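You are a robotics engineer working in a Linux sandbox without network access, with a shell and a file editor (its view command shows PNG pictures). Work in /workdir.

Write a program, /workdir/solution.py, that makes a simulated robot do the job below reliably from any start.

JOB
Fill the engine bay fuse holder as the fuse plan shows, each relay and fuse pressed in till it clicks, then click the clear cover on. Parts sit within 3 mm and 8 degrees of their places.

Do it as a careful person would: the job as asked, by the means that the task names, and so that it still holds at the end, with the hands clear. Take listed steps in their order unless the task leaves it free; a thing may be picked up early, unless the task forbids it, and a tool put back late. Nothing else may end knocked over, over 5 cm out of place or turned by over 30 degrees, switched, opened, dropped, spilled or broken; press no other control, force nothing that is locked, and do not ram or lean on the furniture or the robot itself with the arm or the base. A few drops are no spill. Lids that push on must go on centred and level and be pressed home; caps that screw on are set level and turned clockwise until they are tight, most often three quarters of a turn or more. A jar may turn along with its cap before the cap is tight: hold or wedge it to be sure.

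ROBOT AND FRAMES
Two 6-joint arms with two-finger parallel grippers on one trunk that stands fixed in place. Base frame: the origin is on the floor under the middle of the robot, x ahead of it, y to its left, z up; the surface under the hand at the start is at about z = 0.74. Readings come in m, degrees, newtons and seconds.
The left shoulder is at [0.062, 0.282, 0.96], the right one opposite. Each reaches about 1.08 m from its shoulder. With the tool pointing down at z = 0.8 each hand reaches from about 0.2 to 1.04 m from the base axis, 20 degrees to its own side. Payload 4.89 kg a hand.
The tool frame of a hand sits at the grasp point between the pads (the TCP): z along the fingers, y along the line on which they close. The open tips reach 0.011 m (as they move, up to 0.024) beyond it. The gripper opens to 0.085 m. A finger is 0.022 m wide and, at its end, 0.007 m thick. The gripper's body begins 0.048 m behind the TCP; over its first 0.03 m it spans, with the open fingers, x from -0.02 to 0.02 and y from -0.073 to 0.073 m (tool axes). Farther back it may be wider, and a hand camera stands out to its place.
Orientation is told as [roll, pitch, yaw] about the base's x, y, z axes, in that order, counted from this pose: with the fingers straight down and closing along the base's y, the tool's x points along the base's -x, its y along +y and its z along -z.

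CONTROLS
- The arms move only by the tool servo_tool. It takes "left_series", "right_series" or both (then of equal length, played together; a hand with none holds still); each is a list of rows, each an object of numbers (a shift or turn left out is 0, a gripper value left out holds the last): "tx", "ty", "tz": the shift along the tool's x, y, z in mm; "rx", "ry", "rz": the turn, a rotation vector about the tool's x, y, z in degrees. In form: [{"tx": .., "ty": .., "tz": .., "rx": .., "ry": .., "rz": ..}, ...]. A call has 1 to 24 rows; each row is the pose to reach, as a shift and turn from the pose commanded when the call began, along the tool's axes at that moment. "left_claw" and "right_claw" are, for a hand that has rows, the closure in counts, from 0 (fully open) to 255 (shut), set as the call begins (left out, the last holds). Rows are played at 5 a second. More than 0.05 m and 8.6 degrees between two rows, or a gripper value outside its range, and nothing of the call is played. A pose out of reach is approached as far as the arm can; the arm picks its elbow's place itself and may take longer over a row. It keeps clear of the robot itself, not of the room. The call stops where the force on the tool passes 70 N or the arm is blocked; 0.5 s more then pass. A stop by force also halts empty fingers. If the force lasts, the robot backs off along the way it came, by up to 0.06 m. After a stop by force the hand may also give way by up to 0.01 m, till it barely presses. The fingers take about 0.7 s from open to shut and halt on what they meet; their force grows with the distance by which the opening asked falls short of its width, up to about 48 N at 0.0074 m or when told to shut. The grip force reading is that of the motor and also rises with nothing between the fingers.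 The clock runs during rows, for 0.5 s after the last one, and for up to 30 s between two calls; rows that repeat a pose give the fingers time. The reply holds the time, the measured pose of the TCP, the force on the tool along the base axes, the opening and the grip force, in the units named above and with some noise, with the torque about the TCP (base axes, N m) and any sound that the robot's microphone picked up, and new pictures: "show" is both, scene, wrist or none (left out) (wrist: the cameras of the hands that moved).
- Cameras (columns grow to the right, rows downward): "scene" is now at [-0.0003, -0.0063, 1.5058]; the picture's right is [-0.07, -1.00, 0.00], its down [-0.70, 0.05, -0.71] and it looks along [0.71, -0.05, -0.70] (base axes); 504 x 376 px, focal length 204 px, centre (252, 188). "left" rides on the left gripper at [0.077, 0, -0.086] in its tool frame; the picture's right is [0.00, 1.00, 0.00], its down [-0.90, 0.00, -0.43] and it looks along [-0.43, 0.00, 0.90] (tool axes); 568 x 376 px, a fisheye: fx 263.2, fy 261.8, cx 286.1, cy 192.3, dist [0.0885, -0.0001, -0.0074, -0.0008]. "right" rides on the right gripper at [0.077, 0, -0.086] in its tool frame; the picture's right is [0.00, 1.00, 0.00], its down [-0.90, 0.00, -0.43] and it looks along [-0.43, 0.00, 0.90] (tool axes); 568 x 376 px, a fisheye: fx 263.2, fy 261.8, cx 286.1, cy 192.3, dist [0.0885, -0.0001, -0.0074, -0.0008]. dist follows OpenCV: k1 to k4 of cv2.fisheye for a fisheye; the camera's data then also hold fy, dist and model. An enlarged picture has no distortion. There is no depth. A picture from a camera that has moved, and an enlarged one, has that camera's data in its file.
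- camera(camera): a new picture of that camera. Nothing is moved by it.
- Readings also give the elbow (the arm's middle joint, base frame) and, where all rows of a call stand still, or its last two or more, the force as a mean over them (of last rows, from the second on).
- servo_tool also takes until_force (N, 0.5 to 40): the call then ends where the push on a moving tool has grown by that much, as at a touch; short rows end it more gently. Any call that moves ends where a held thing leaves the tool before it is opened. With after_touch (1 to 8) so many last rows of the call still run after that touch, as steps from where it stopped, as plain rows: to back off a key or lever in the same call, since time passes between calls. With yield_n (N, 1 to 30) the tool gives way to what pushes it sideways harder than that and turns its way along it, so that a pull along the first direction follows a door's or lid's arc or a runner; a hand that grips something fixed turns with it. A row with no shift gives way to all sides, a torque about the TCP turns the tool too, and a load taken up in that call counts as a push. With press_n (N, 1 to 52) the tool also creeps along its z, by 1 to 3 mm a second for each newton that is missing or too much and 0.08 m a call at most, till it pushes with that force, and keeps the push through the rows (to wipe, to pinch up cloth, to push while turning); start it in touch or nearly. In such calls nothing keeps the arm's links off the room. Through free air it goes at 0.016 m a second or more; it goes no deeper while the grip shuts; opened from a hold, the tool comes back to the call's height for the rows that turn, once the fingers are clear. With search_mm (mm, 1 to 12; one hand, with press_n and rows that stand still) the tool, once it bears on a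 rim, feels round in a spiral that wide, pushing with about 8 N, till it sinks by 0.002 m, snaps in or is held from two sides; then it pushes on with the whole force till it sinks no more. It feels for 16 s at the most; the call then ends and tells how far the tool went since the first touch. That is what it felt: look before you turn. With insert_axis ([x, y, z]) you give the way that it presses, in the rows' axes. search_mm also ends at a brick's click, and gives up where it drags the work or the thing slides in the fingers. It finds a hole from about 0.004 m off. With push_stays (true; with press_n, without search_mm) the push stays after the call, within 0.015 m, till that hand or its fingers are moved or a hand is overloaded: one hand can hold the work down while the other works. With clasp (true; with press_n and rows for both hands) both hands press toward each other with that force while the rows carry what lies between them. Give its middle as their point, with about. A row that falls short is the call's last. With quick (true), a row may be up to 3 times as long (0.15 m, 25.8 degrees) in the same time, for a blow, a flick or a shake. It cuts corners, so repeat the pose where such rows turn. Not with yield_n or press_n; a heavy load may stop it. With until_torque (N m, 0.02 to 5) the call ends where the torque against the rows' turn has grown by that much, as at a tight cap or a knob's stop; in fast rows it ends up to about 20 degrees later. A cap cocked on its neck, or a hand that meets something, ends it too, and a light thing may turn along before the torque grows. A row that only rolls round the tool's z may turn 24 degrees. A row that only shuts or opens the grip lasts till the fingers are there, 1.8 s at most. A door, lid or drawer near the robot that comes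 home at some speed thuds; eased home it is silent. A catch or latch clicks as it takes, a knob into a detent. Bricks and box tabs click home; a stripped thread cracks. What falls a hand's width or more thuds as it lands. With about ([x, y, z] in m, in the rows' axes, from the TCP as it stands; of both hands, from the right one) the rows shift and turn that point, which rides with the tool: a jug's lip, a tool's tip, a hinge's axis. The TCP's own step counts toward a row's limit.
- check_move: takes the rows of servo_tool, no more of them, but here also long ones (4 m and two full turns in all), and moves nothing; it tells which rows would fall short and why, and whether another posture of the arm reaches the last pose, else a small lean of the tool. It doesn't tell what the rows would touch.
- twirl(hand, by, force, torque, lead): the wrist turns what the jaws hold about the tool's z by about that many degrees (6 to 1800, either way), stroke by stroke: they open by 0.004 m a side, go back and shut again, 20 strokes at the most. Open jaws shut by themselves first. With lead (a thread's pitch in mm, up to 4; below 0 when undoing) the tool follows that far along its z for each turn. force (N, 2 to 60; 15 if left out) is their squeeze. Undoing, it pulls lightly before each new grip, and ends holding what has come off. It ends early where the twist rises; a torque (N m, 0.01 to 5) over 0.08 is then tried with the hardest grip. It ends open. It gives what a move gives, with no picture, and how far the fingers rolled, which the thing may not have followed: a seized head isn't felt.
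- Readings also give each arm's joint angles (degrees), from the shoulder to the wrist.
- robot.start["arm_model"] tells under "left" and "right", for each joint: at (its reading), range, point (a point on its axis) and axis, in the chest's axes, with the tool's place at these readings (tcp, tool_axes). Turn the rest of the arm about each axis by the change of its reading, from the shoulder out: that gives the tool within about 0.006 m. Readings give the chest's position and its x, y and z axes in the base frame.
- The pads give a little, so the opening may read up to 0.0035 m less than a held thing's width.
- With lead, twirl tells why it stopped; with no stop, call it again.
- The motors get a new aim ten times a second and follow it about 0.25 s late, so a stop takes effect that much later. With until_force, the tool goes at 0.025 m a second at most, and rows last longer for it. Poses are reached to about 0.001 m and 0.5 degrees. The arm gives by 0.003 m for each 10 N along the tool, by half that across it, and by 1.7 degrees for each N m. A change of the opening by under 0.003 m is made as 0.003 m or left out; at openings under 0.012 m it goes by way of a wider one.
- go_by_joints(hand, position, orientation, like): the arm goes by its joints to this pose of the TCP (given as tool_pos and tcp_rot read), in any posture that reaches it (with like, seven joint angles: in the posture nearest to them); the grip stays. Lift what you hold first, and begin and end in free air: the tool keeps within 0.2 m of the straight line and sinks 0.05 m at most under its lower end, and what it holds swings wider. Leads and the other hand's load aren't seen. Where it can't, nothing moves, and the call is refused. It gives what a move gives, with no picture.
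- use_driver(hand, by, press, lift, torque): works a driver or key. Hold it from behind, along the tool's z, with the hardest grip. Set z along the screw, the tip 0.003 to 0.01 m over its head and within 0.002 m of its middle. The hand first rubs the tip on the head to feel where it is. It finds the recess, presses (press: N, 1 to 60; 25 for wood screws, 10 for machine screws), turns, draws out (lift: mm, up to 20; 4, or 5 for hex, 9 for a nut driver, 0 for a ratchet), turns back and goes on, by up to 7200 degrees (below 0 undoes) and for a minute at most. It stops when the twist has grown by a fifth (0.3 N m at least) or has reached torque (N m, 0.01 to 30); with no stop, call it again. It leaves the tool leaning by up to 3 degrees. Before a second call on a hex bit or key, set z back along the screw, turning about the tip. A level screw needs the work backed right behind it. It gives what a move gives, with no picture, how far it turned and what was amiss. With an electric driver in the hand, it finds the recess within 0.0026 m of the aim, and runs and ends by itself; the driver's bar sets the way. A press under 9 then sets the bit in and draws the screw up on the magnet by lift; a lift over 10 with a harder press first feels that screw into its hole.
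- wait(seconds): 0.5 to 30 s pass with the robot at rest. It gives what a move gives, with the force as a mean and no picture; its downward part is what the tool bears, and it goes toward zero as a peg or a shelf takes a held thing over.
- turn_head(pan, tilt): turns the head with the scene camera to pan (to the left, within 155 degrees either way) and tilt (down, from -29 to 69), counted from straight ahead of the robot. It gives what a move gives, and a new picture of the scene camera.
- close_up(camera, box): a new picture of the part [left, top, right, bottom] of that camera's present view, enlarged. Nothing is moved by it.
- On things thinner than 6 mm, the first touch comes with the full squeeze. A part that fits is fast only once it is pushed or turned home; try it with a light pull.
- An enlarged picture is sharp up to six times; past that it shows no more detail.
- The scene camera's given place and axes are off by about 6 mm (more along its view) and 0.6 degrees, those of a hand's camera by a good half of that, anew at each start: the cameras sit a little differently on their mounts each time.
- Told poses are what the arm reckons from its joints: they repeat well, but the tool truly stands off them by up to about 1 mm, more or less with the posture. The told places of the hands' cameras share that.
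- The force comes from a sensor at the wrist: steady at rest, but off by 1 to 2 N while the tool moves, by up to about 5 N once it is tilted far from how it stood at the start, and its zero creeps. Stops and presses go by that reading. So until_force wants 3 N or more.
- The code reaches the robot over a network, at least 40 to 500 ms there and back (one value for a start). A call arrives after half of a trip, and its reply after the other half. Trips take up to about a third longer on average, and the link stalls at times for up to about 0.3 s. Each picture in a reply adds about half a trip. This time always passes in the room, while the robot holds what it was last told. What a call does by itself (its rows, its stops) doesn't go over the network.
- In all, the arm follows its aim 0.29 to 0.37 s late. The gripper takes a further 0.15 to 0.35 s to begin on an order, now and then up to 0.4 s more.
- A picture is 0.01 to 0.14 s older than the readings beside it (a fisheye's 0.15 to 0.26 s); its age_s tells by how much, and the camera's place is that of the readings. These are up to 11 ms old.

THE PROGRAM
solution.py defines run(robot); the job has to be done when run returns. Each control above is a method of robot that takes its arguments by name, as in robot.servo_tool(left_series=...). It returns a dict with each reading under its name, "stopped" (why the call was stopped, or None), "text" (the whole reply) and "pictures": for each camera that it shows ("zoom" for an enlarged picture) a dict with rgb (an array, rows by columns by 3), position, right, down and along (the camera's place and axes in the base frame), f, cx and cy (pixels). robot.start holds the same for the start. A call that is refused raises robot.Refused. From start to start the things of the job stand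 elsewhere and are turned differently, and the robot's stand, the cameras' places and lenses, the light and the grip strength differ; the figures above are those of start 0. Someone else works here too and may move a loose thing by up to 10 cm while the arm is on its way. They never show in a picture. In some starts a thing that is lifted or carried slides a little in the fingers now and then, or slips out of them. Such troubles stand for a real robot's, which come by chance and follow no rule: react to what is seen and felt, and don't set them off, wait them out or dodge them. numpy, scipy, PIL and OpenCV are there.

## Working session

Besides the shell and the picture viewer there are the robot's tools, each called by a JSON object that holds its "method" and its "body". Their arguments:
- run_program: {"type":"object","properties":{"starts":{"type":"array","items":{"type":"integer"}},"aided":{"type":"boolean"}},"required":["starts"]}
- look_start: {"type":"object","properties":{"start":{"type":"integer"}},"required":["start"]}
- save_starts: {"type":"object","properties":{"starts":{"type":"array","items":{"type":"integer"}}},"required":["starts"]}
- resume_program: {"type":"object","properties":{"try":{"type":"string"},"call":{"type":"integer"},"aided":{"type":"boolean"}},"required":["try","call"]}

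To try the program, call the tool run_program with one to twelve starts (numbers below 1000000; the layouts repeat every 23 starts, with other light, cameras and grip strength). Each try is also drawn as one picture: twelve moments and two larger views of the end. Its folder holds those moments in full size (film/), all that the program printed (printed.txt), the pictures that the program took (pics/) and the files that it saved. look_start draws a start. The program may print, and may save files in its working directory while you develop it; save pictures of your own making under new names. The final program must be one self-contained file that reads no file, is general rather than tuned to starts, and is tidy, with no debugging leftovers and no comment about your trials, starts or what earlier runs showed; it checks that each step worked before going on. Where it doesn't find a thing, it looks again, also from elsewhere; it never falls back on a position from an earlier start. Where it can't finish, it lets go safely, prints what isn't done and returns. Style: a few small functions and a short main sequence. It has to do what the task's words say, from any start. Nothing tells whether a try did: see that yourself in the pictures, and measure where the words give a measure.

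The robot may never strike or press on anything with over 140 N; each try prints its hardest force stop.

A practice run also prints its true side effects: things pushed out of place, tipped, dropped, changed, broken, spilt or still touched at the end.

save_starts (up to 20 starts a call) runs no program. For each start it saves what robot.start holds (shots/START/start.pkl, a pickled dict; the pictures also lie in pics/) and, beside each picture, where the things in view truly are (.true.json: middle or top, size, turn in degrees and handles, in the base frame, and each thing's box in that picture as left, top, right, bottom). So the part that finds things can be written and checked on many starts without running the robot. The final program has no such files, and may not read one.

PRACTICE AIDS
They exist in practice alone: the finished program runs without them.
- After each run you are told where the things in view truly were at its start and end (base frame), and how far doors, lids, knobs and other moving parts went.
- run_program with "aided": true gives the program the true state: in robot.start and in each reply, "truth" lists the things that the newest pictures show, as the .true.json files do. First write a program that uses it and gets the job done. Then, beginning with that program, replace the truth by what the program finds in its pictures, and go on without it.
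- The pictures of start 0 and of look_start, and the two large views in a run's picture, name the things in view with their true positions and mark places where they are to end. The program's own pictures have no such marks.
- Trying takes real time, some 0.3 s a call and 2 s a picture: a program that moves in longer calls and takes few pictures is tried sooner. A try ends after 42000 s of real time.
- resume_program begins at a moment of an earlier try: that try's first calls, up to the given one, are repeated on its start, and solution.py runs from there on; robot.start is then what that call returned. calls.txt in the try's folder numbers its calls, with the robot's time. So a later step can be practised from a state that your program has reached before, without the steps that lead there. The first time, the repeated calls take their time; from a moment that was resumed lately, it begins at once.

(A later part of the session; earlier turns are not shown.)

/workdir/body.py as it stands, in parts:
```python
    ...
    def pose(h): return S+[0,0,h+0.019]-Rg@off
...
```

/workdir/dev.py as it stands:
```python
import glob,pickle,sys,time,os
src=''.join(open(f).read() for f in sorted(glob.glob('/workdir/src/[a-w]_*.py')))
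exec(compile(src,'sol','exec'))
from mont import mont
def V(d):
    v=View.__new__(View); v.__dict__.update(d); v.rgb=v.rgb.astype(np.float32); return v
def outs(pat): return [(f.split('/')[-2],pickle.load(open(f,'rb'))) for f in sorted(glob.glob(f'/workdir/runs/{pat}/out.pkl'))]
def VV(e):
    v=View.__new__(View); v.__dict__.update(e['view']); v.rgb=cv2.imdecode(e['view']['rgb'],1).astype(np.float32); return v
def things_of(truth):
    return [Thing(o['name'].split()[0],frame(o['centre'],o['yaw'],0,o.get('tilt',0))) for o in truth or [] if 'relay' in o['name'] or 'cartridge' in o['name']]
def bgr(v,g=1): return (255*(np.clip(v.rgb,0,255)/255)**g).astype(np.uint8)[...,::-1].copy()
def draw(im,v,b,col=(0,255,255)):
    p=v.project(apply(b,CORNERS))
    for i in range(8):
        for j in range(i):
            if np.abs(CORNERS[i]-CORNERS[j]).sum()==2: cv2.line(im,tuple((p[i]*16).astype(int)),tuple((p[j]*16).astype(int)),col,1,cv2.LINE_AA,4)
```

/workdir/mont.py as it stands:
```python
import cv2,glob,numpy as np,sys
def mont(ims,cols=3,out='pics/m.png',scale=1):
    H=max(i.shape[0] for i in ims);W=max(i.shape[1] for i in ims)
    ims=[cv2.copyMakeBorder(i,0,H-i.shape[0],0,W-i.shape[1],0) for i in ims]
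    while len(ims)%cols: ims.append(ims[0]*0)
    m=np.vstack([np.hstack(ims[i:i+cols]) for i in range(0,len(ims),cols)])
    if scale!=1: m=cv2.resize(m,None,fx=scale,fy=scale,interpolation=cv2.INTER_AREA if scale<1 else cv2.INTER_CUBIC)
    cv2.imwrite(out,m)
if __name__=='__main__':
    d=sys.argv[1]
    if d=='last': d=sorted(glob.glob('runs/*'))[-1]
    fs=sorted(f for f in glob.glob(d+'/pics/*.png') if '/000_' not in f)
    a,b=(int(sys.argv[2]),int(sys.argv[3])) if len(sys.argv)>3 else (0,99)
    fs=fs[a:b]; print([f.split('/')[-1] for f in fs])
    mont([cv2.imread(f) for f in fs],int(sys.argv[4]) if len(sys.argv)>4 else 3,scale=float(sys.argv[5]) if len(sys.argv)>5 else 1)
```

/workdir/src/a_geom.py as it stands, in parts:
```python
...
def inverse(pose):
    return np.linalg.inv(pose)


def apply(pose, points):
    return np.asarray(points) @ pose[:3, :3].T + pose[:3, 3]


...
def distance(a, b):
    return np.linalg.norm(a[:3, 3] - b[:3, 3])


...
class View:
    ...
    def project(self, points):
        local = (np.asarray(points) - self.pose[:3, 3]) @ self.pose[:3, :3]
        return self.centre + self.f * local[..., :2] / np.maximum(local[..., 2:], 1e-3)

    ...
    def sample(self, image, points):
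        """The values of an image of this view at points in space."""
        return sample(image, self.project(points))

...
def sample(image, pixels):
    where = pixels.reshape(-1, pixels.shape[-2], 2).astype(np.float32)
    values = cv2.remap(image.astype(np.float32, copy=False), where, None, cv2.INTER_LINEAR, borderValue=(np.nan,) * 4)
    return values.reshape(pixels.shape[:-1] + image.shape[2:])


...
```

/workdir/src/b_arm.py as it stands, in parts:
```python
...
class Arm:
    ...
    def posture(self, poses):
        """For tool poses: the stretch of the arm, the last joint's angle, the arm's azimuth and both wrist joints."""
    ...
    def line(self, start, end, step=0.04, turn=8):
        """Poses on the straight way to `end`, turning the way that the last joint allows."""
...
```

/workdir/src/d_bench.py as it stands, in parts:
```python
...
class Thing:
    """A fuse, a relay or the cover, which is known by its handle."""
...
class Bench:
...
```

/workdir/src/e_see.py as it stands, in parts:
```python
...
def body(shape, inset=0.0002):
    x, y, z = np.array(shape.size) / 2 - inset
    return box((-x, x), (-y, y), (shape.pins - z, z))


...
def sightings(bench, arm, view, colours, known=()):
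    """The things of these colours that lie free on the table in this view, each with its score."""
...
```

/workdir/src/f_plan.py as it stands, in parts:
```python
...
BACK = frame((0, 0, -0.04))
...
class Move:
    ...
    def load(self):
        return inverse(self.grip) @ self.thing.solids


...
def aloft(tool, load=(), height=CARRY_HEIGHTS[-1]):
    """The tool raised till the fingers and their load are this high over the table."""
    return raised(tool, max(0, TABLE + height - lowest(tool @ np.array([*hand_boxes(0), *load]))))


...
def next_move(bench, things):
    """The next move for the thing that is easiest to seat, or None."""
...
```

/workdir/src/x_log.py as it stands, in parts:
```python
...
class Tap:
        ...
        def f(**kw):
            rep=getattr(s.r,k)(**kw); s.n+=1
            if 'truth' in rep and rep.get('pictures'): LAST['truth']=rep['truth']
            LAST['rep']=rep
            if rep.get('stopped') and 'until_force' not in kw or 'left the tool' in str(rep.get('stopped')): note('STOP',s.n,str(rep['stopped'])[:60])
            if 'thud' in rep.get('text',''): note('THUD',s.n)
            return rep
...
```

{"method": "run_program", "body": {"starts": [0,1,2,3,4,5], "aided": true}}

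```text
start 0: the program ran to its end; ended at 1286 s after 491 calls; force stops 0; side effects: none; picture: runs/016_start0/film.png
truly, at the start (base frame, m): black cube relay middle [0.743, -0.325, 0.752], turned -41.0 degrees; black cube relay middle [0.754, -0.16, 0.752], turned 2.0 degrees; grey cube relay middle [0.671, -0.433, 0.752], turned -88.0 degrees; orange cube relay middle [0.641, -0.027, 0.752], turned -174.0 degrees; grey cube relay middle [0.652, -0.152, 0.752], turned -108.0 degrees; orange cube relay middle [0.768, -0.226, 0.752], turned 41.0 degrees; red cartridge fuse middle [0.784, 0.343, 0.748], turned -170.0 degrees; green cartridge fuse middle [0.935, 0.14, 0.748], turned 133.0 degrees; blue cartridge fuse middle [0.791, 0.213, 0.748], turned 37.0 degrees; yellow cartridge fuse middle [0.738, 0.263, 0.748], turned -13.0 degrees; pink cartridge fuse middle [0.797, 0.073, 0.748], turned 152.0 degrees; blue cartridge fuse middle [0.715, -0.075, 0.748], turned 16.0 degrees; green cartridge fuse middle [0.667, 0.197, 0.748], turned 37.0 degrees; pink cartridge fuse middle [0.67, 0.064, 0.748], turned 8.0 degrees; red cartridge fuse middle [0.68, 0.39, 0.748], turned -120.0 degrees; yellow cartridge fuse middle [0.99, 0.291, 0.748], turned 68.0 degrees
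truly, at the end (base frame, m): black cube relay middle [0.912, -0.016, 0.792], turned -90.0 degrees; black cube relay middle [0.912, 0.021, 0.792], turned -90.0 degrees; grey cube relay middle [0.745, -0.3, 0.754], turned -11.0 degrees; orange cube relay middle [0.912, -0.161, 0.792], turned -90.0 degrees; grey cube relay middle [0.912, -0.125, 0.792], turned -90.0 degrees; orange cube relay middle [0.912, -0.089, 0.792], turned -90.0 degrees; red cartridge fuse middle [0.862, 0.021, 0.79], turned -90.0 degrees; green cartridge fuse middle [0.862, -0.015, 0.79], turned -90.0 degrees; blue cartridge fuse middle [0.862, -0.161, 0.79], turned -90.0 degrees; yellow cartridge fuse middle [0.818, -0.088, 0.79], turned -90.0 degrees; pink cartridge fuse middle [0.818, -0.015, 0.79], turned -90.0 degrees; blue cartridge fuse middle [0.862, -0.052, 0.79], turned -91.0 degrees; green cartridge fuse middle [0.818, 0.021, 0.79], turned -89.0 degrees; pink cartridge fuse middle [0.862, -0.125, 0.79], turned -90.0 degrees; red cartridge fuse middle [0.818, -0.052, 0.79], turned -90.0 degrees; yellow cartridge fuse middle [0.99, 0.291, 0.748], turned 68.0 degrees
Looking again: the right arm was held up: stopped in row 11 (right hand): the held thing left the tool; the commanded pose is now the measured one.
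Looking again: the right arm was held up: stopped in row 24 (right hand): the held thing left the tool; the commanded pose is now the measured one.
Looking again: the left arm has no free way.
Stopped: the left arm has no free way.
Not done: the grey relay is not in its place; the yellow fuse is not in its place; the pink fuse is not in its place; the green fuse is not in its place; the clear cover is not in its place.
47 lines 3 mishaps 2 slips

start 1: the program ran to its end; ended at 1560 s after 595 calls; force stops 0; side effects: none; picture: runs/016_start1/film.png
truly, at the start (base frame, m): black cube relay middle [0.738, -0.293, 0.752], turned 159.0 degrees; black cube relay middle [0.695, -0.121, 0.752], turned -46.0 degrees; grey cube relay middle [0.648, 0.004, 0.752], turned -130.0 degrees; orange cube relay middle [0.728, -0.201, 0.752], turned -72.0 degrees; grey cube relay middle [0.715, -0.052, 0.752], turned -29.0 degrees; orange cube relay middle [0.72, -0.414, 0.752], turned 4.0 degrees; red cartridge fuse middle [0.76, 0.141, 0.748], turned 128.0 degrees; green cartridge fuse middle [1.021, 0.127, 0.748], turned 95.0 degrees; blue cartridge fuse middle [0.801, 0.222, 0.748], turned -68.0 degrees; yellow cartridge fuse middle [0.86, 0.25, 0.748], turned -170.0 degrees; pink cartridge fuse middle [0.766, 0.419, 0.748], turned -73.0 degrees; blue cartridge fuse middle [0.795, 0.316, 0.748], turned -37.0 degrees; green cartridge fuse middle [0.709, 0.528, 0.748], turned -114.0 degrees; pink cartridge fuse middle [1.042, 0.23, 0.748], turned 65.0 degrees; red cartridge fuse middle [0.748, 0.058, 0.748], turned 158.0 degrees; yellow cartridge fuse middle [0.674, 0.405, 0.748], turned 151.0 degrees
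truly, at the end (base frame, m): black cube relay middle [0.912, 0.085, 0.792], turned -90.0 degrees; black cube relay middle [0.912, 0.121, 0.792], turned -90.0 degrees; grey cube relay middle [0.912, 0.048, 0.792], turned -90.0 degrees; orange cube relay middle [0.912, -0.061, 0.792], turned -90.0 degrees; grey cube relay middle [0.912, -0.024, 0.792], turned -90.0 degrees; orange cube relay middle [0.912, 0.012, 0.792], turned -90.0 degrees; red cartridge fuse middle [0.818, 0.048, 0.79], turned -90.0 degrees; green cartridge fuse middle [0.818, -0.061, 0.79], turned -90.0 degrees; blue cartridge fuse middle [0.862, -0.061, 0.79], turned -90.0 degrees; yellow cartridge fuse middle [0.818, 0.012, 0.79], turned -90.0 degrees; pink cartridge fuse middle [0.818, 0.085, 0.79], turned -90.0 degrees; blue cartridge fuse middle [0.862, 0.048, 0.79], turned -90.0 degrees; green cartridge fuse middle [0.818, 0.121, 0.79], turned -90.0 degrees; pink cartridge fuse middle [0.862, -0.025, 0.79], turned -90.0 degrees; red cartridge fuse middle [0.862, 0.121, 0.79], turned -90.0 degrees; yellow cartridge fuse middle [0.862, 0.012, 0.79], turned -90.0 degrees
Looking again: the left arm was held up: stopped in row 13 (left hand): the held thing left the tool; the commanded pose is now the measured one.
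Stopped: the right arm has no free way.
The holder is filled and the cover is on.
57 lines 1 mishaps 1 slips

start 2: the program ran to its end; ended at 1575 s after 522 calls; force stops 0; side effects: none; picture: runs/016_start2/film.png
truly, at the start (base frame, m): black cube relay middle [0.702, -0.3, 0.752], turned -135.0 degrees; black cube relay middle [0.7, -0.018, 0.752], turned 170.0 degrees; grey cube relay middle [0.669, -0.231, 0.752], turned 163.0 degrees; orange cube relay middle [0.718, -0.149, 0.752], turned 5.0 degrees; grey cube relay middle [0.643, -0.021, 0.752], turned -122.0 degrees; orange cube relay middle [0.61, -0.312, 0.752], turned 143.0 degrees; red cartridge fuse middle [0.812, 0.308, 0.748], turned -64.0 degrees; green cartridge fuse middle [0.809, 0.186, 0.748], turned 27.0 degrees; blue cartridge fuse middle [0.963, 0.334, 0.748], turned -179.0 degrees; yellow cartridge fuse middle [0.758, 0.052, 0.748], turned 143.0 degrees; pink cartridge fuse middle [0.687, 0.058, 0.748], turned -153.0 degrees; blue cartridge fuse middle [0.763, 0.1, 0.748], turned 80.0 degrees; green cartridge fuse middle [0.694, 0.187, 0.748], turned 112.0 degrees; pink cartridge fuse middle [0.864, 0.238, 0.748], turned 91.0 degrees; red cartridge fuse middle [0.699, 0.537, 0.748], turned 79.0 degrees; yellow cartridge fuse middle [0.657, 0.11, 0.748], turned -75.0 degrees
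truly, at the end (base frame, m): black cube relay middle [0.912, 0.084, 0.792], turned -90.0 degrees; black cube relay middle [0.912, 0.121, 0.792], turned -90.0 degrees; grey cube relay middle [0.912, -0.025, 0.792], turned -90.0 degrees; orange cube relay middle [0.912, -0.061, 0.792], turned -90.0 degrees; grey cube relay middle [0.912, 0.048, 0.792], turned -90.0 degrees; orange cube relay middle [0.912, 0.012, 0.792], turned -90.0 degrees; red cartridge fuse middle [0.818, 0.048, 0.79], turned -90.0 degrees; green cartridge fuse middle [0.818, -0.061, 0.79], turned -90.0 degrees; blue cartridge fuse middle [0.862, -0.061, 0.79], turned -90.0 degrees; yellow cartridge fuse middle [0.862, 0.012, 0.79], turned -90.0 degrees; pink cartridge fuse middle [0.862, -0.025, 0.79], turned -90.0 degrees; blue cartridge fuse middle [0.862, 0.048, 0.79], turned -90.0 degrees; green cartridge fuse middle [0.862, 0.085, 0.79], turned -90.0 degrees; pink cartridge fuse middle [0.818, 0.085, 0.79], turned -90.0 degrees; red cartridge fuse middle [0.862, 0.121, 0.79], turned -90.0 degrees; yellow cartridge fuse middle [0.818, 0.012, 0.79], turned -90.0 degrees
The holder is filled and the cover is on.
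48 lines 0 mishaps 0 slips

start 3: the program ran to its end; ended at 1795 s after 665 calls; force stops 0; side effects: none; picture: runs/016_start3/film.png
truly, at the start (base frame, m): black cube relay middle [0.696, 0.078, 0.752], turned -61.0 degrees; black cube relay middle [0.676, -0.113, 0.752], turned -90.0 degrees; grey cube relay middle [0.634, 0.007, 0.752], turned -121.0 degrees; orange cube relay middle [0.727, -0.251, 0.752], turned -64.0 degrees; grey cube relay middle [0.845, -0.407, 0.752], turned -108.0 degrees; orange cube relay middle [0.765, -0.022, 0.752], turned -163.0 degrees; red cartridge fuse middle [0.708, 0.259, 0.748], turned 127.0 degrees; green cartridge fuse middle [1.027, 0.455, 0.748], turned 130.0 degrees; blue cartridge fuse middle [0.952, 0.554, 0.748], turned -174.0 degrees; yellow cartridge fuse middle [0.87, 0.445, 0.748], turned -81.0 degrees; pink cartridge fuse middle [0.679, 0.436, 0.748], turned -97.0 degrees; blue cartridge fuse middle [0.875, 0.345, 0.748], turned 113.0 degrees; green cartridge fuse middle [0.987, 0.179, 0.748], turned -161.0 degrees; pink cartridge fuse middle [0.662, 0.498, 0.748], turned -76.0 degrees; red cartridge fuse middle [0.74, 0.171, 0.748], turned -124.0 degrees; yellow cartridge fuse middle [0.644, 0.126, 0.748], turned 86.0 degrees
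truly, at the end (base frame, m): black cube relay middle [0.912, 0.171, 0.792], turned -90.0 degrees; black cube relay middle [0.912, 0.134, 0.792], turned -90.0 degrees; grey cube relay middle [0.912, 0.025, 0.792], turned -90.0 degrees; orange cube relay middle [0.912, 0.062, 0.792], turned -90.0 degrees; grey cube relay middle [0.912, 0.098, 0.792], turned -90.0 degrees; orange cube relay middle [0.912, -0.011, 0.792], turned -90.0 degrees; red cartridge fuse middle [0.862, 0.171, 0.79], turned -90.0 degrees; green cartridge fuse middle [0.818, -0.011, 0.79], turned -90.0 degrees; blue cartridge fuse middle [0.862, -0.011, 0.79], turned -90.0 degrees; yellow cartridge fuse middle [0.818, 0.062, 0.79], turned -90.0 degrees; pink cartridge fuse middle [0.818, 0.135, 0.79], turned -90.0 degrees; blue cartridge fuse middle [0.862, 0.098, 0.79], turned -90.0 degrees; green cartridge fuse middle [0.818, 0.171, 0.79], turned -90.0 degrees; pink cartridge fuse middle [0.818, 0.025, 0.79], turned -90.0 degrees; red cartridge fuse middle [0.818, 0.098, 0.79], turned -90.0 degrees; yellow cartridge fuse middle [0.862, 0.062, 0.79], turned -90.0 degrees
Looking again: the grey relay is not where it was.
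Looking again: the left arm was held up: None.
The holder is filled and the cover is on.
62 lines 2 mishaps 0 slips

start 4: the program ran to its end; ended at 1317 s after 477 calls; force stops 0; side effects: none; picture: runs/016_start4/film.png
truly, at the start (base frame, m): black cube relay middle [0.695, -0.575, 0.752], turned 162.0 degrees; black cube relay middle [0.627, -0.354, 0.752], turned 142.0 degrees; grey cube relay middle [0.732, -0.324, 0.752], turned -15.0 degrees; orange cube relay middle [0.808, -0.25, 0.752], turned 111.0 degrees; grey cube relay middle [0.717, -0.165, 0.752], turned 179.0 degrees; orange cube relay middle [0.704, -0.409, 0.752], turned -129.0 degrees; red cartridge fuse middle [0.965, 0.1, 0.748], turned 49.0 degrees; green cartridge fuse middle [0.673, -0.05, 0.748], turned 66.0 degrees; blue cartridge fuse middle [0.768, 0.118, 0.748], turned 27.0 degrees; yellow cartridge fuse middle [0.913, 0.08, 0.748], turned 133.0 degrees; pink cartridge fuse middle [0.701, 0.027, 0.748], turned -59.0 degrees; blue cartridge fuse middle [0.764, 0.05, 0.748], turned -99.0 degrees; green cartridge fuse middle [0.736, -0.077, 0.748], turned -71.0 degrees; pink cartridge fuse middle [0.9, 0.151, 0.748], turned -69.0 degrees; red cartridge fuse middle [0.923, 0.301, 0.748], turned -162.0 degrees; yellow cartridge fuse middle [0.633, -0.002, 0.748], turned 89.0 degrees
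truly, at the end (base frame, m): black cube relay middle [0.695, -0.575, 0.752], turned 162.0 degrees; black cube relay middle [0.627, -0.354, 0.752], turned 142.0 degrees; grey cube relay middle [0.912, -0.052, 0.792], turned -90.0 degrees; orange cube relay middle [0.808, -0.25, 0.752], turned 111.0 degrees; grey cube relay middle [0.912, -0.125, 0.792], turned -90.0 degrees; orange cube relay middle [0.704, -0.409, 0.752], turned -129.0 degrees; red cartridge fuse middle [0.965, 0.1, 0.748], turned 49.0 degrees; green cartridge fuse middle [0.862, -0.015, 0.79], turned -90.0 degrees; blue cartridge fuse middle [0.862, -0.052, 0.79], turned -90.0 degrees; yellow cartridge fuse middle [0.913, 0.08, 0.748], turned 133.0 degrees; pink cartridge fuse middle [0.862, -0.125, 0.79], turned -90.0 degrees; blue cartridge fuse middle [0.764, 0.05, 0.748], turned -99.0 degrees; green cartridge fuse middle [0.736, -0.077, 0.748], turned -71.0 degrees; pink cartridge fuse middle [0.9, 0.151, 0.748], turned -69.0 degrees; red cartridge fuse middle [0.923, 0.301, 0.748], turned -162.0 degrees; yellow cartridge fuse middle [0.862, -0.088, 0.79], turned -90.0 degrees
Looking again: the black relay is not where it was.
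Looking again: the black relay is not where it was.
Looking again: the black relay is not where it was.
Looking again: the black relay is not where it was.
Looking again: the black relay is not where it was.
Looking again: the black relay is not where it was.
Looking again: the black relay is not where it was.
Looking again: the black relay is not where it was.
Looking again: the black relay is not where it was.
Looking again: the black relay is not where it was.
Looking again: the black relay is not where it was.
Looking again: the black relay is not where it was.
Not done: the black relay is not in its place; the black relay is not in its place; the orange relay is not in its place; the orange relay is not in its place; the red fuse is not in its place; the blue fuse is not in its place; the green fuse is not in its place; the pink fuse is not in its place; the red fuse is not in its place; the yellow fuse is not in its place; the pink fuse is not in its place; the green fuse is not in its place; the clear cover is not in its place.
40 lines 12 mishaps 0 slips

start 5: the program ran to its end; ended at 1403 s after 528 calls; force stops 0; side effects: none; picture: runs/016_start5/film.png
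truly, at the start (base frame, m): black cube relay middle [0.676, -0.23, 0.752], turned -129.0 degrees; black cube relay middle [0.705, -0.403, 0.752], turned 96.0 degrees; grey cube relay middle [0.739, -0.198, 0.752], turned 4.0 degrees; orange cube relay middle [0.678, 0.091, 0.752], turned 128.0 degrees; grey cube relay middle [0.857, -0.38, 0.752], turned 11.0 degrees; orange cube relay middle [0.694, -0.034, 0.752], turned 103.0 degrees; red cartridge fuse middle [0.992, 0.242, 0.748], turned 128.0 degrees; green cartridge fuse middle [0.761, 0.402, 0.748], turned 27.0 degrees; blue cartridge fuse middle [0.706, 0.503, 0.748], turned 177.0 degrees; yellow cartridge fuse middle [0.692, 0.342, 0.748], turned 156.0 degrees; pink cartridge fuse middle [0.74, 0.162, 0.748], turned 17.0 degrees; blue cartridge fuse middle [0.741, 0.303, 0.748], turned -9.0 degrees; green cartridge fuse middle [0.695, 0.289, 0.748], turned -108.0 degrees; pink cartridge fuse middle [0.651, 0.014, 0.748], turned -87.0 degrees; red cartridge fuse middle [0.755, 0.007, 0.748], turned -126.0 degrees; yellow cartridge fuse middle [0.656, 0.241, 0.748], turned -31.0 degrees
truly, at the end (base frame, m): black cube relay middle [0.912, 0.171, 0.792], turned -90.0 degrees; black cube relay middle [0.912, 0.134, 0.792], turned -90.0 degrees; grey cube relay middle [0.912, 0.098, 0.792], turned -90.0 degrees; orange cube relay middle [0.912, 0.062, 0.792], turned -90.0 degrees; grey cube relay middle [0.912, 0.025, 0.793], turned -90.0 degrees; orange cube relay middle [0.912, -0.011, 0.792], turned -90.0 degrees; red cartridge fuse middle [0.818, 0.098, 0.79], turned -90.0 degrees; green cartridge fuse middle [0.818, 0.171, 0.79], turned -90.0 degrees; blue cartridge fuse middle [0.862, -0.011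, 0.79], turned -90.0 degrees; yellow cartridge fuse middle [0.818, 0.062, 0.79], turned -90.0 degrees; pink cartridge fuse middle [0.818, 0.135, 0.79], turned -90.0 degrees; blue cartridge fuse middle [0.862, 0.098, 0.79], turned -90.0 degrees; green cartridge fuse middle [0.862, 0.135, 0.79], turned -90.0 degrees; pink cartridge fuse middle [0.862, 0.025, 0.79], turned -90.0 degrees; red cartridge fuse middle [0.862, 0.171, 0.79], turned -90.0 degrees; yellow cartridge fuse middle [0.862, 0.062, 0.79], turned -90.0 degrees
The holder is filled and the cover is on.
51 lines 0 mishaps 0 slips
```

```bash
cd /workdir; cat runs/016_start0/log.txt | cut -c1-190; echo; for s in 1 2 3 5; do tail -n 3 runs/016_start$s/log.txt | cut -c1-220; done
```

```text
cal [ 0.869 -0.071] [ 0.8642 -0.0706  0.7412] 0.2 0.3
cal [ 0.864 -0.072] [ 0.8638 -0.0702  0.74  ] -0.19 0.3
45 survey 19 of 19
45 r orange T 53 | s 1.24 | seen 0.6 1 | low -0.2 g 0.0
53 r orange I5 0 | s 1.23 | seen 0.6 1 | low 7.2 g 0.0 | p14 5.9  | p24 5.6  | p34 4.0  | p44 -0.4 *
66 r blue T 45 | s 1.23 | seen 1.4 0 | low -0.4 g 0.0
74 r blue I8 0 | s 1.25 | seen 0.9 0 | low 6.5 g 0.0 | p14 1.1 *
83 r grey T 45 | s 1.02 | seen 1.1 1 | low -1.2 g 0.0
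94 r grey I4 0 | s 1.00 | seen 2.1 0 | low 9.6 g 0.0 | p14 5.8  | p24 4.3  | p34 -0.0 *
106 l pink T 53 | s 1.20 | seen 0.9 1 | low 0.2 g 0.0
118 r pink I10 0 | s 1.22 | seen 0.6 0 | low 5.4 g 0.0 | p14 0.1 *
130 r orange T 45 | s 1.33 | seen 0.7 2 | low 1.5 g 0.0
140 r orange I3 8 | s 1.28 | seen 2.1 0 | low 10.2 g 0.0 | p14 6.1  | p24 5.2  | p34 4.1  | p44 -0.3 *
152 l pink T 60 | s 1.14 | seen 1.0 6 | low -0.3 g 0.0
164 r pink I13 0 | s 1.22 | seen 1.1 0 | low 8.8 g 0.0 | p14 2.8  | p24 -2.0 *
177 r black T 53 | s 1.17 | seen 0.8 1 | low -0.7 g 0.0
186 r black I1 22 | s 1.21 | seen 0.9 0 | low 9.9 g 0.0 | p14 9.8  | p24 4.6  | p34 0.1 *
197 l green T 45 | s 1.14 | seen 0.8 180
202 l green T 45 | s 1.22 | seen 2.0 1 | low -0.3 g 0.0
212 l green I12 0 | s 1.28 | seen 0.6 0 | low 8.3 g 0.0 | p14 5.1  | p24 0.1 *
223 l blue T 45 | s 1.12 | seen 1.3 174
227 l yellow T 45 | s 1.26 | seen 1.5 2 | low 0.6 g 0.0
237 l yellow I15 8 | s 1.27 | seen 1.3 1 | low 5.8 g 0.0 | p14 0.2 *
247 l red T 45 | s 1.15 | seen 1.0 180
251 l red T 45 | s 1.29 | seen 0.7 1 | low -0.0 g 0.0
261 l red I6 0 | s 1.30 | seen 0.3 0 | low 7.8 g 0.0 | p14 4.9  | p24 0.3 *
271 l red T 60 | s 1.13 | seen 2.1 1 | ERR 1.5 179 | low -1.1 g 0.0
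281 l red I14 0 | s 1.13 | seen 0.7 180
283 l red T 45 | s 1.17 | seen 0.5 1 | low 3.3 g 0.0
291 r red T 45 | s 1.30 | seen 1.0 0 | ERR 1.0 180 | low -0.1 g 0.0
302 r red I14 0 | s 1.27 | seen 0.5 180
304 r red I14 0 | s 1.29 | seen 2.0 1 | low 9.1 g 0.0 | p14 6.6  | p24 5.4  | p34 1.0 *
317 l black S 0 | s 1.02 | seen 1.4 1 | low 0.1 g 0.0
330 l black T 45 | s 1.12 | seen 2.7 1 | ERR 2.5 1 | low -1.6 g 0.0
340 l black I0 22 | s 1.19 | seen 1.1 0 | low 7.1 g 0.0 | p14 6.2  | p24 4.7  | p34 0.4 *
353 l blue S 0 | s 1.13 | seen 0.7 0 | low 0.2 g 0.0
363 l blue T 45 | s 1.24 | seen 0.5 0 | low -0.0 g 0.0
373 r blue I11 0 | s 1.25 | seen 1.0 0 | low 8.2 g 0.0 | p14 5.2  | p24 -0.1 *
386 l green S 8 | s 1.26 | seen 1.8 2 | low -0.2 g 0.0
400 r green T 45 | s 1.26 | seen 0.9 0 | low -0.2 g 0.0
411 r green I7 0 | s 1.27 | seen 1.4 0 | low 8.3 g 0.0 | p14 5.4  | p24 0.3 *
421 r grey S 0 | s 0.89 | seen 1.3 1 | STOP 427 stopped in row 11 (right hand): the held thing left the tool | MISHAP
450 survey 5 of 5
450 r grey T 45 | s 1.07 | seen 1.5 1 | STOP 456 stopped in row 24 (right hand): the held thing left the tool | MISHAP
478 survey 5 of 5
478 r grey T 37 | s 0.89 | seen 8.0 180 | ERR 7.1 120
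480 l grey T 45 | s 0.94 | seen 2.5 1 | ERR 9.5 121 | low -4.9 g 0.0 | MISHAP

556 r pink T 37 | s 1.20 | seen 0.1 0 | low -0.7 g 0.1
568 r pink I10 0 | s 1.23 | seen 1.2 1 | low 6.8 g 0.0 | p14 4.0  | p24 0.3 *
579 r clear I18 15 | s 1.27 | seen 0.3 0 | low 2.0 g -0.1 | p14 1.2  | p24 1.1  | p34 1.0  | p44 0.0 *
484 l blue T 45 | s 1.25 | seen 1.5 0 | low 0.4 g -0.2
493 r blue I11 0 | s 1.25 | seen 0.9 0 | low 8.3 g -0.1 | p14 5.3  | p24 0.2 *
507 r clear I18 15 | s 1.24 | seen 0.6 0 | low 2.2 g 0.1 | p14 1.5  | p24 1.4  | p34 0.4 *
623 l blue T 37 | s 1.18 | seen 1.2 0 | low -1.2 g 0.1
631 r blue I11 0 | s 1.24 | seen 0.6 2 | low 9.9 g 0.1 | p14 5.2  | p24 0.0 *
647 r clear I18 22 | s 1.30 | seen 0.6 0 | low 1.5 g 0.0 | p14 1.2  | p24 1.0  | p34 0.1 *
487 l green T 53 | s 1.27 | seen 0.7 0 | low 0.4 g 0.0
499 l green I17 0 | s 1.26 | seen 0.5 1 | low 6.1 g 0.0 | p14 4.2  | p24 0.0 *
509 r clear I18 22 | s 1.31 | seen 3.7 0 | low 2.1 g 0.0 | p14 1.3  | p24 1.2  | p34 0.4 *
```

View /workdir/runs/016_start2/film.png

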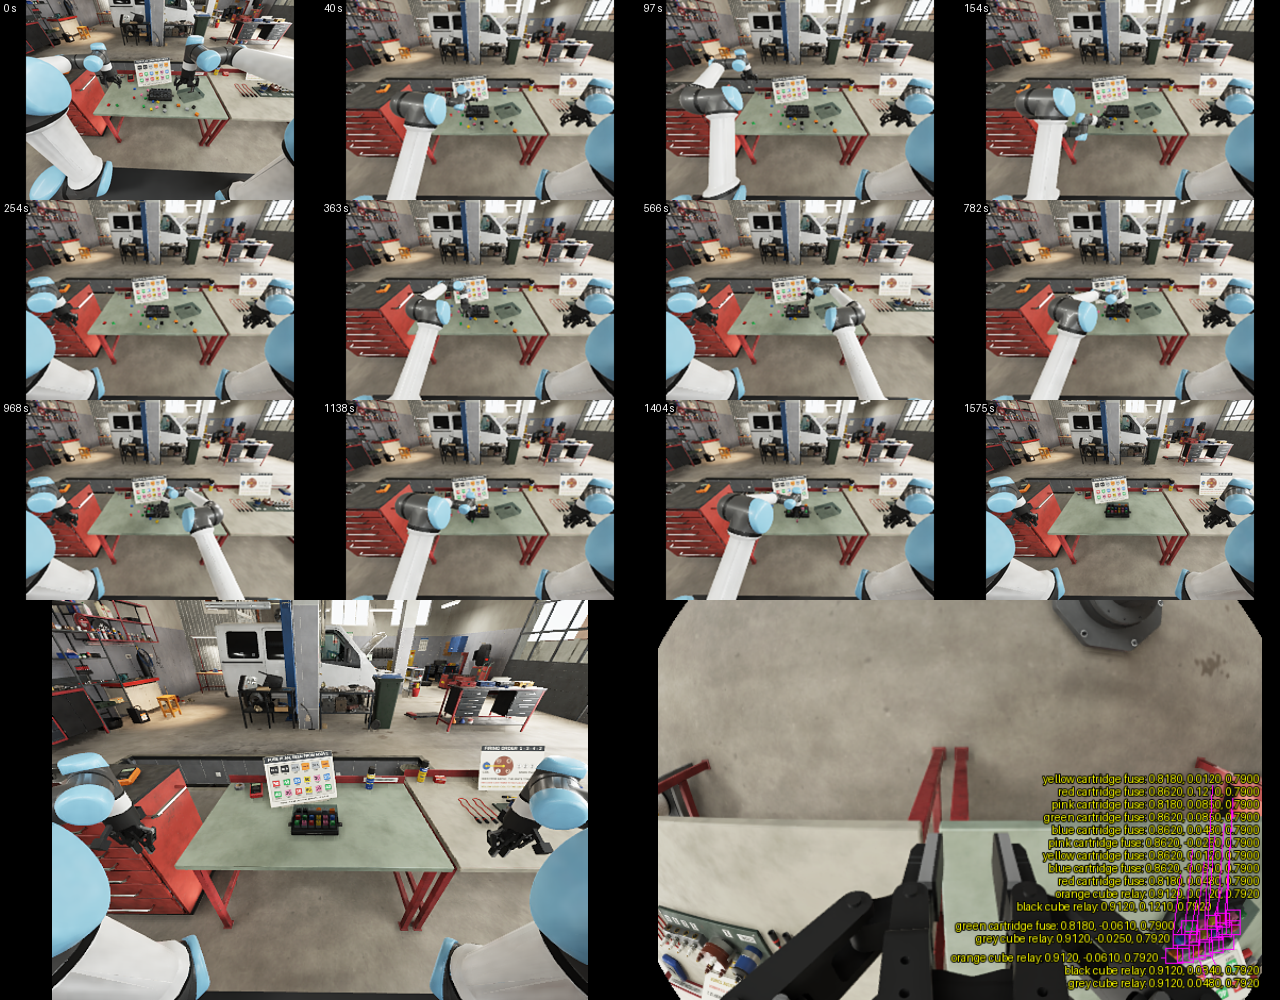

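```bash
cd /workdir; grep -h -B1 -A2 -E "MISHAP" runs/016_start[13]/log.txt | cut -c1-170; echo; grep -h MISHAP runs/016_start4/log.txt | head -3;  echo; grep -h ERR runs/016_start[1-5]/log.txt | cut -c1-120; grep -hE "srch|p52|p30|THUD" runs/016_start*/log.txt | cut -c1-200
cat > t_look.py <<'EOF'
from dev import *
# usage: t_look.py run:call ...   shows the inspect pictures at or after these calls
ims=[]
for a in sys.argv[1:]:
    r,c=a.split(':'); L=outs(r)[0][1]
    e=next(e for e in L if e['tag']=='inspect' and e['n']>=int(c)); v=VV(e); im=bgr(v,0.8)
    for col,p in e['known']: draw(im,v,p@body(Thing(col,p).shape),(255,0,255))
    for col,p,s in e['found']:
        draw(im,v,p@body(Thing(col,p).shape)); cv2.line(im,*[tuple(q.astype(int)) for q in v.project(apply(p,[(0,0,0),(0,0,.03)]))],(0,255,0))
    im=cv2.resize(im,None,fx=400/max(im.shape),fy=400/max(im.shape)); cv2.putText(im,a[-10:]+' '+str([round(float(f[2]),2) for f in e['found']]),(2,14),0,0.5,(255,255,255)); ims.append(im)
mont(ims,4)
EOF
```

```text
243 r orange T 45 | s 1.27 | seen 1.0 2 | low -1.1 g -0.1
254 l orange I3 22 | s 1.37 | seen 0.7 0 | STOP 262 stopped in row 13 (left hand): the held thing left the tool; | THUD 262 | MISHAP
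283 survey 11 of 11
283 r orange T 30 | s 1.26 | seen 2.2 90 | ERR 1.2 117
--
83 l yellow I9 0 | s 1.29 | seen 0.7 0 | low 7.0 g 0.1 | p14 4.6  | p24 -0.2 *
93 r grey T 45 | s | MISHAP
125 survey 17 of 17
125 l red T 60 | s 1.27 | seen 1.3 1 | low -0.8 g 0.1
--
510 l pink I16 0 | s 1.16 | seen 0.3 1 | low 8.3 g 0.1 | p14 5.5  | p24 3.8  | p34 -0.2 *
522 l yellow S 0 | MISHAP
544 survey 4 of 4
544 l green T 45 | s 1.15 | seen 2.1 174

177 r black T 60 | s | MISHAP
204 r black T 60 | s | MISHAP
228 r black T 60 | s | MISHAP

84 r grey I4 22 | s 1.07 | seen 2.0 1 | ERR 3.2 0 | low 10.5 g 0.1 | p14 5.7  | p24 4.4  | p34 -0.3 *
283 r orange T 30 | s 1.26 | seen 2.2 90 | ERR 1.2 117
285 r orange T 30 | s 1.29 | seen 0.2 0 | ERR 1.4 117 | low -1.8 g 0.1
164 r orange T 30 | s 1.34 | seen 1.3 0 | ERR 2.8 1 | low -2.2 g 0.1
403 l green S 15 | s 1.16 | seen 1.4 6 | ERR 0.7 180 | low 0.3 g 0.1
309 r black T 45 | s 1.14 | seen 2.7 3 | ERR 2.5 1 | low -1.7 g 0.0
336 r grey T 37 | s 0.95 | seen 2.1 0 | ERR 2.0 0 | low -1.2 g 0.0
254 l orange I3 22 | s 1.37 | seen 0.7 0 | STOP 262 stopped in row 13 (left hand): the held thing left the tool; | THUD 262 | MISHAP
```

```bash
cd /workdir; python t_look.py 016_start4:177 016_start4:204 016_start3:93 016_start0:478 016_start0:480 016_start1:283 016_start1:285 016_start0:271; grep -E "^ *52[2-6]" runs/016_start3/calls.txt | cut -c1-300; sed -n '/^283 r/,+3p' runs/016_start1/log.txt | cut -c1-150; python - <<'EOF'
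from dev import *
for r,c in (('016_start0',478),('016_start1',283)):
    e=next(e for e in outs(r)[0][1] if e['tag']=='inspect' and e['n']>=c)
    print([o for o in e['truth'] if np.linalg.norm(np.array(o.get('centre',[0,0,0]))-e['known'][0][1][:3,3])<0.03])
EOF
```

```text
522 1409.9 s servo_tool
523 1415.5 s servo_tool
524 1416.7 s servo_tool
525 1418.3 s servo_tool
526 1422.2 s servo_tool
283 r orange T 30 | s 1.26 | seen 2.2 90 | ERR 1.2 117
285 r orange T 30 | s 1.29 | seen 0.2 0 | ERR 1.4 117 | low -1.8 g 0.1
295 l orange I3 22 | s 1.26 | seen 0.7 0 | low 10.3 g 0.1 | p14 6.2  | p24 5.3  | p34 4.2  | p44 -0.1 *
311 l green T 53 | s 1.13 | seen 1.1 179
[{'name': 'grey cube relay', 'centre': [0.744, -0.3, 0.754], 'size': [0.028, 0.024, 0.038], 'yaw': -9.0, 'tilt': 90, 'foot_top_z': [0.74, 0.768]}]
[{'name': 'orange cube relay', 'centre': [0.743, -0.141, 0.754], 'size': [0.028, 0.024, 0.038], 'yaw': 36.0, 'tilt': 90, 'foot_top_z': [0.74, 0.768]}]
```

View /workdir/pics/m.png

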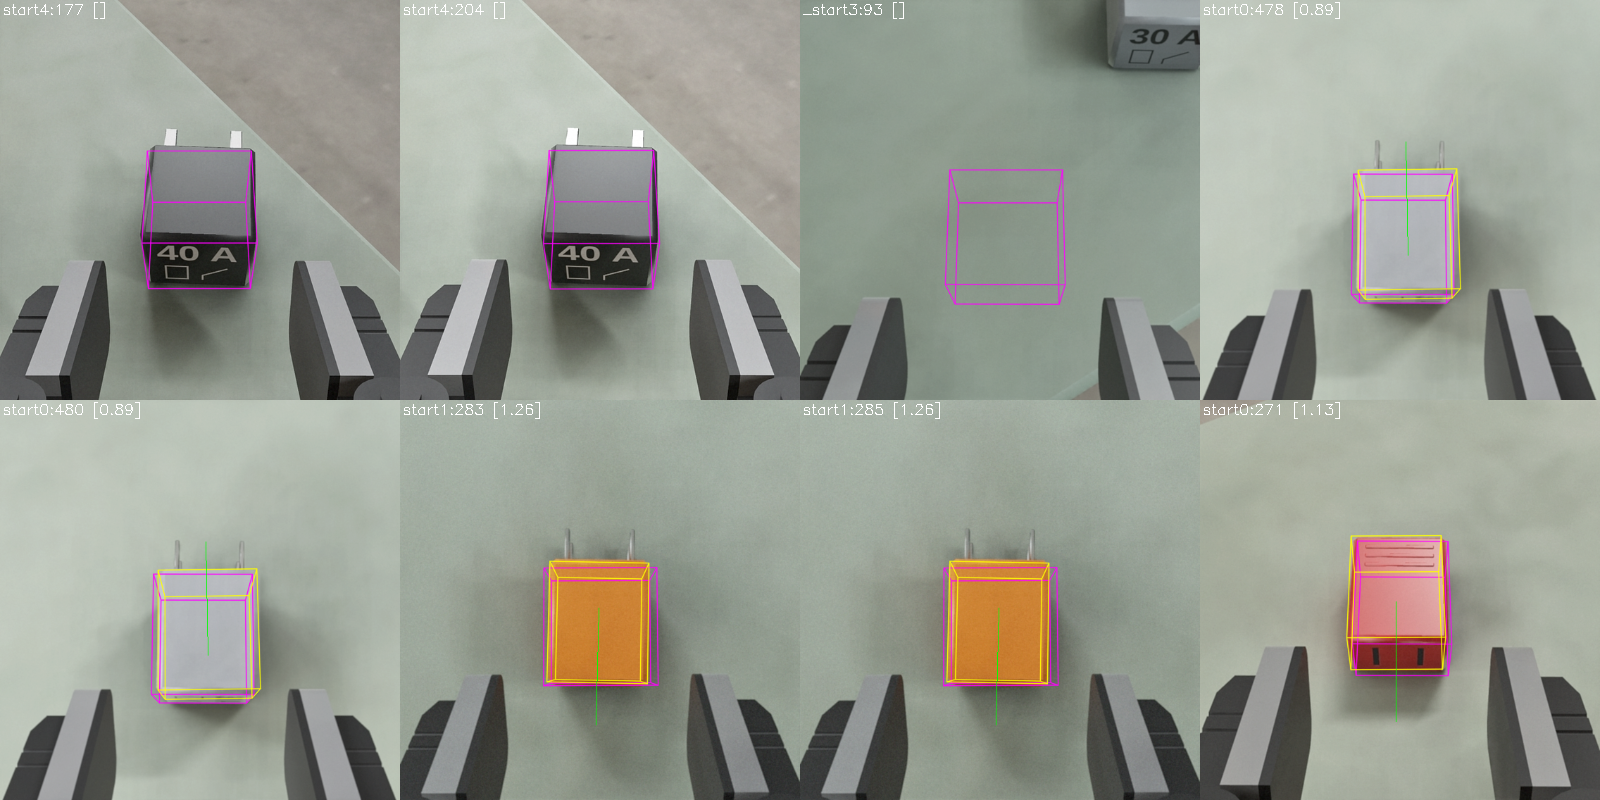

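```bash
cd /workdir; cat >> dev.py <<'EOF'
from types import SimpleNamespace as NS
_start=pickle.load(open('/workdir/shots/0/start.pkl','rb'))
def bench_from(st):
    b=Bench(NS(start=_start)); b.holder,b.card,b.wanted=st['holder'],st['card'],st['wanted']
    b.seated={i:Thing(*t) for i,t in st['seated'].items()}; b.loose=[Thing(*t) for t in st['loose']]
    for a in b.arms: a.mount,a.holder=st['arms'][a.name]
    return b
def tone_of(e):
    b=bench_from(e['state']); v=VV(e); got={}
    global against_table
    old=against_table
    def spy(view,bare): got['t']=old(view,bare); return got['t']
    against_table=spy
    sightings(b,NS(pose=e['tool'],gap=e['gap']),v,[]); against_table=old
    return v,got['t']
EOF
cat > t_held.py <<'EOF'
from dev import *
np.set_printoptions(precision=3,suppress=True,linewidth=200)
L=outs('016_start3')[0][1]
st=[e for e in L if e['tag']=='bench' and e['n']==522][0]; b=bench_from(st)
print([(t.colour,t.pose[:2,3]) for t in b.loose])
m=next_move(b,[t for t in b.loose if t.colour!='clear']); g=m.thing.pose@m.grip@BACK
prev=[e for e in L if e['tag']=='bench' and e['n']==510][0]; pb=bench_from(prev); pm=next_move(pb,[t for t in pb.loose if t.colour!='clear'])
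s=pm.goal@pm.grip@BACK; a=m.arm
for p in [s]+a.line(aloft(s),aloft(g))+[g]: print(p[:3,3],np.round(a.posture(p)[:3],3))
EOF
python t_held.py; sed -n '520,530p' runs/016_start3/calls.txt
```

```text
[('green', array([1.028, 0.456])), ('yellow', array([0.87 , 0.446])), ('blue', array([0.952, 0.556])), ('clear', array([ 0.909, -0.185]))]
[0.818 0.026 0.853] [  0.755 -71.716 -18.441]
[0.822 0.058 0.853] [  0.745 -66.301 -16.251]
[0.826 0.091 0.853] [  0.735 -60.928 -14.019]
[0.83  0.123 0.853] [  0.727 -55.59  -11.752]
[0.834 0.155 0.853] [  0.719 -50.283  -9.455]
[0.838 0.188 0.853] [  0.713 -44.998  -7.134]
[0.842 0.22  0.853] [  0.708 -39.73   -4.798]
[0.846 0.252 0.853] [  0.705 -34.47   -2.452]
[0.85  0.285 0.852] [  0.703 -29.211  -0.107]
[0.854 0.317 0.852] [  0.702 -23.945   2.232]
[0.858 0.349 0.852] [  0.702 -18.663   4.556]
[0.862 0.381 0.852] [  0.704 -13.36    6.857]
[0.866 0.414 0.852] [ 0.707 -8.026  9.128]
[0.87  0.446 0.852] [ 0.712 -2.656 11.363]
[0.87  0.446 0.81 ] [ 0.705 -2.656 11.363]
520 1405.6 s servo_tool
521 1408.3 s servo_tool
522 1409.9 s servo_tool
523 1415.5 s servo_tool
524 1416.7 s servo_tool
525 1418.3 s servo_tool
526 1422.2 s servo_tool
527 1422.3 s close_up
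528 1426.4 s servo_tool
529 1426.6 s close_up
530 1430.1 s servo_tool
```

```bash
cd /workdir; cat > t_cues.py <<'EOF'
from dev import *
import collections
np.set_printoptions(precision=2,suppress=True,linewidth=200)
def faces(v,tone,t):
    solid=t.pose@body(t.shape); eye=apply(inverse(solid),v.pose[:3,3]); out=[]
    for ax in range(3):
        if abs(eye[ax])>1:
            n=solid[:3,ax]/np.linalg.norm(solid[:3,ax])*np.sign(eye[ax]); d=v.pose[:3,3]-solid[:3,3]; c=n@d/np.linalg.norm(d)
            pts=np.array([np.roll((np.sign(eye[ax]),a,b),ax) for a in np.linspace(-.6,.6,5) for b in np.linspace(-.6,.6,5)])
            if c>0.25: out.append((round(float(n[2]),0),round(float(c),2),np.nanmedian(v.sample(tone,apply(solid,pts)),0)))
    return out
R=collections.defaultdict(list); D=[]
for n,L in outs('016*'):
    last=None
    for e in L:
        if e['tag'] not in('inspect','survey') or n[-1]=='4' and e['n']>230 and e['tag']=='survey': continue
        T=[t for t in things_of(e['truth']) if 0.7<t.pose[2,3]<0.77 and abs(t.pose[2,3]-0.754)>0.0005]
        if e['tag']=='inspect': T=[t for t in T if t.colour==e['colours'][0] and distance(t.pose,e['known'][0][1])<0.012]
        else: T=[t for t in T if t.colour in('black','grey')]
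        if not T: continue
        v,tone=tone_of(e)
        for t in T:
            k=v.project(t.pose[:3,3])
            if k.min()<30 or k.max()>530: continue
            if t.colour in('black','grey'):
                f=faces(v,tone,t)
                for up,c,x in f: R[e['tag'],t.colour,'top' if up else 'side'].append(x)
                R[e['tag'],t.colour,'min'].append(min((x for _,_,x in f),key=lambda x:x[2]))
for k,a in sorted(R.items()): a=np.array(a); print(k,len(a),np.percentile(a[:,2],[0,2,10,50,90,98,100]),a[:,:2].min(0),a[:,:2].max(0))
EOF
python t_cues.py
```

```text
('inspect', 'black', 'min') 33 [-1.78 -1.7  -1.63 -1.51 -1.04 -1.01 -1.  ] [ 0.02 -0.07] [0.12 0.15]
('inspect', 'black', 'side') 31 [-1.78 -1.69 -1.62 -1.32 -0.49 -0.43 -0.37] [-0.   -0.07] [0.12 0.04]
('inspect', 'black', 'top') 33 [-1.65 -1.64 -1.29 -0.84 -0.26 -0.26 -0.26] [0.04 0.03] [0.11 0.15]
('inspect', 'grey', 'min') 25 [-1.05 -1.01 -0.55 -0.09  0.15  0.17  0.18] [-0.01 -0.01] [0.07 0.13]
('inspect', 'grey', 'side') 15 [-1.05 -1.03 -0.82 -0.37 -0.07  0.01  0.04] [-0.01 -0.01] [0.07 0.13]
('inspect', 'grey', 'top') 25 [-0.05 -0.05 -0.02  0.08  0.17  0.24  0.26] [0.03 0.09] [0.05 0.13]
('survey', 'black', 'min') 22 [-1.3  -1.3  -1.29 -1.21 -1.16 -1.09 -1.04] [ 0.02 -0.03] [0.08 0.1 ]
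('survey', 'black', 'side') 11 [-1.3  -1.29 -1.29 -1.21 -0.88 -0.56 -0.48] [ 0.01 -0.03] [0.04 0.05]
('survey', 'black', 'top') 22 [-1.3  -1.28 -1.26 -1.17 -0.88 -0.87 -0.87] [0.05 0.07] [0.08 0.1 ]
('survey', 'grey', 'min') 21 [-0.7  -0.7  -0.62 -0.15  0.07  0.09  0.09] [-0.01  0.02] [0.05 0.11]
('survey', 'grey', 'side') 12 [-0.7  -0.7  -0.69 -0.29 -0.15 -0.12 -0.12] [-0.01  0.02] [0.05 0.09]
('survey', 'grey', 'top') 21 [0.04 0.04 0.04 0.06 0.09 0.1  0.11] [0.03 0.09] [0.04 0.11]
```

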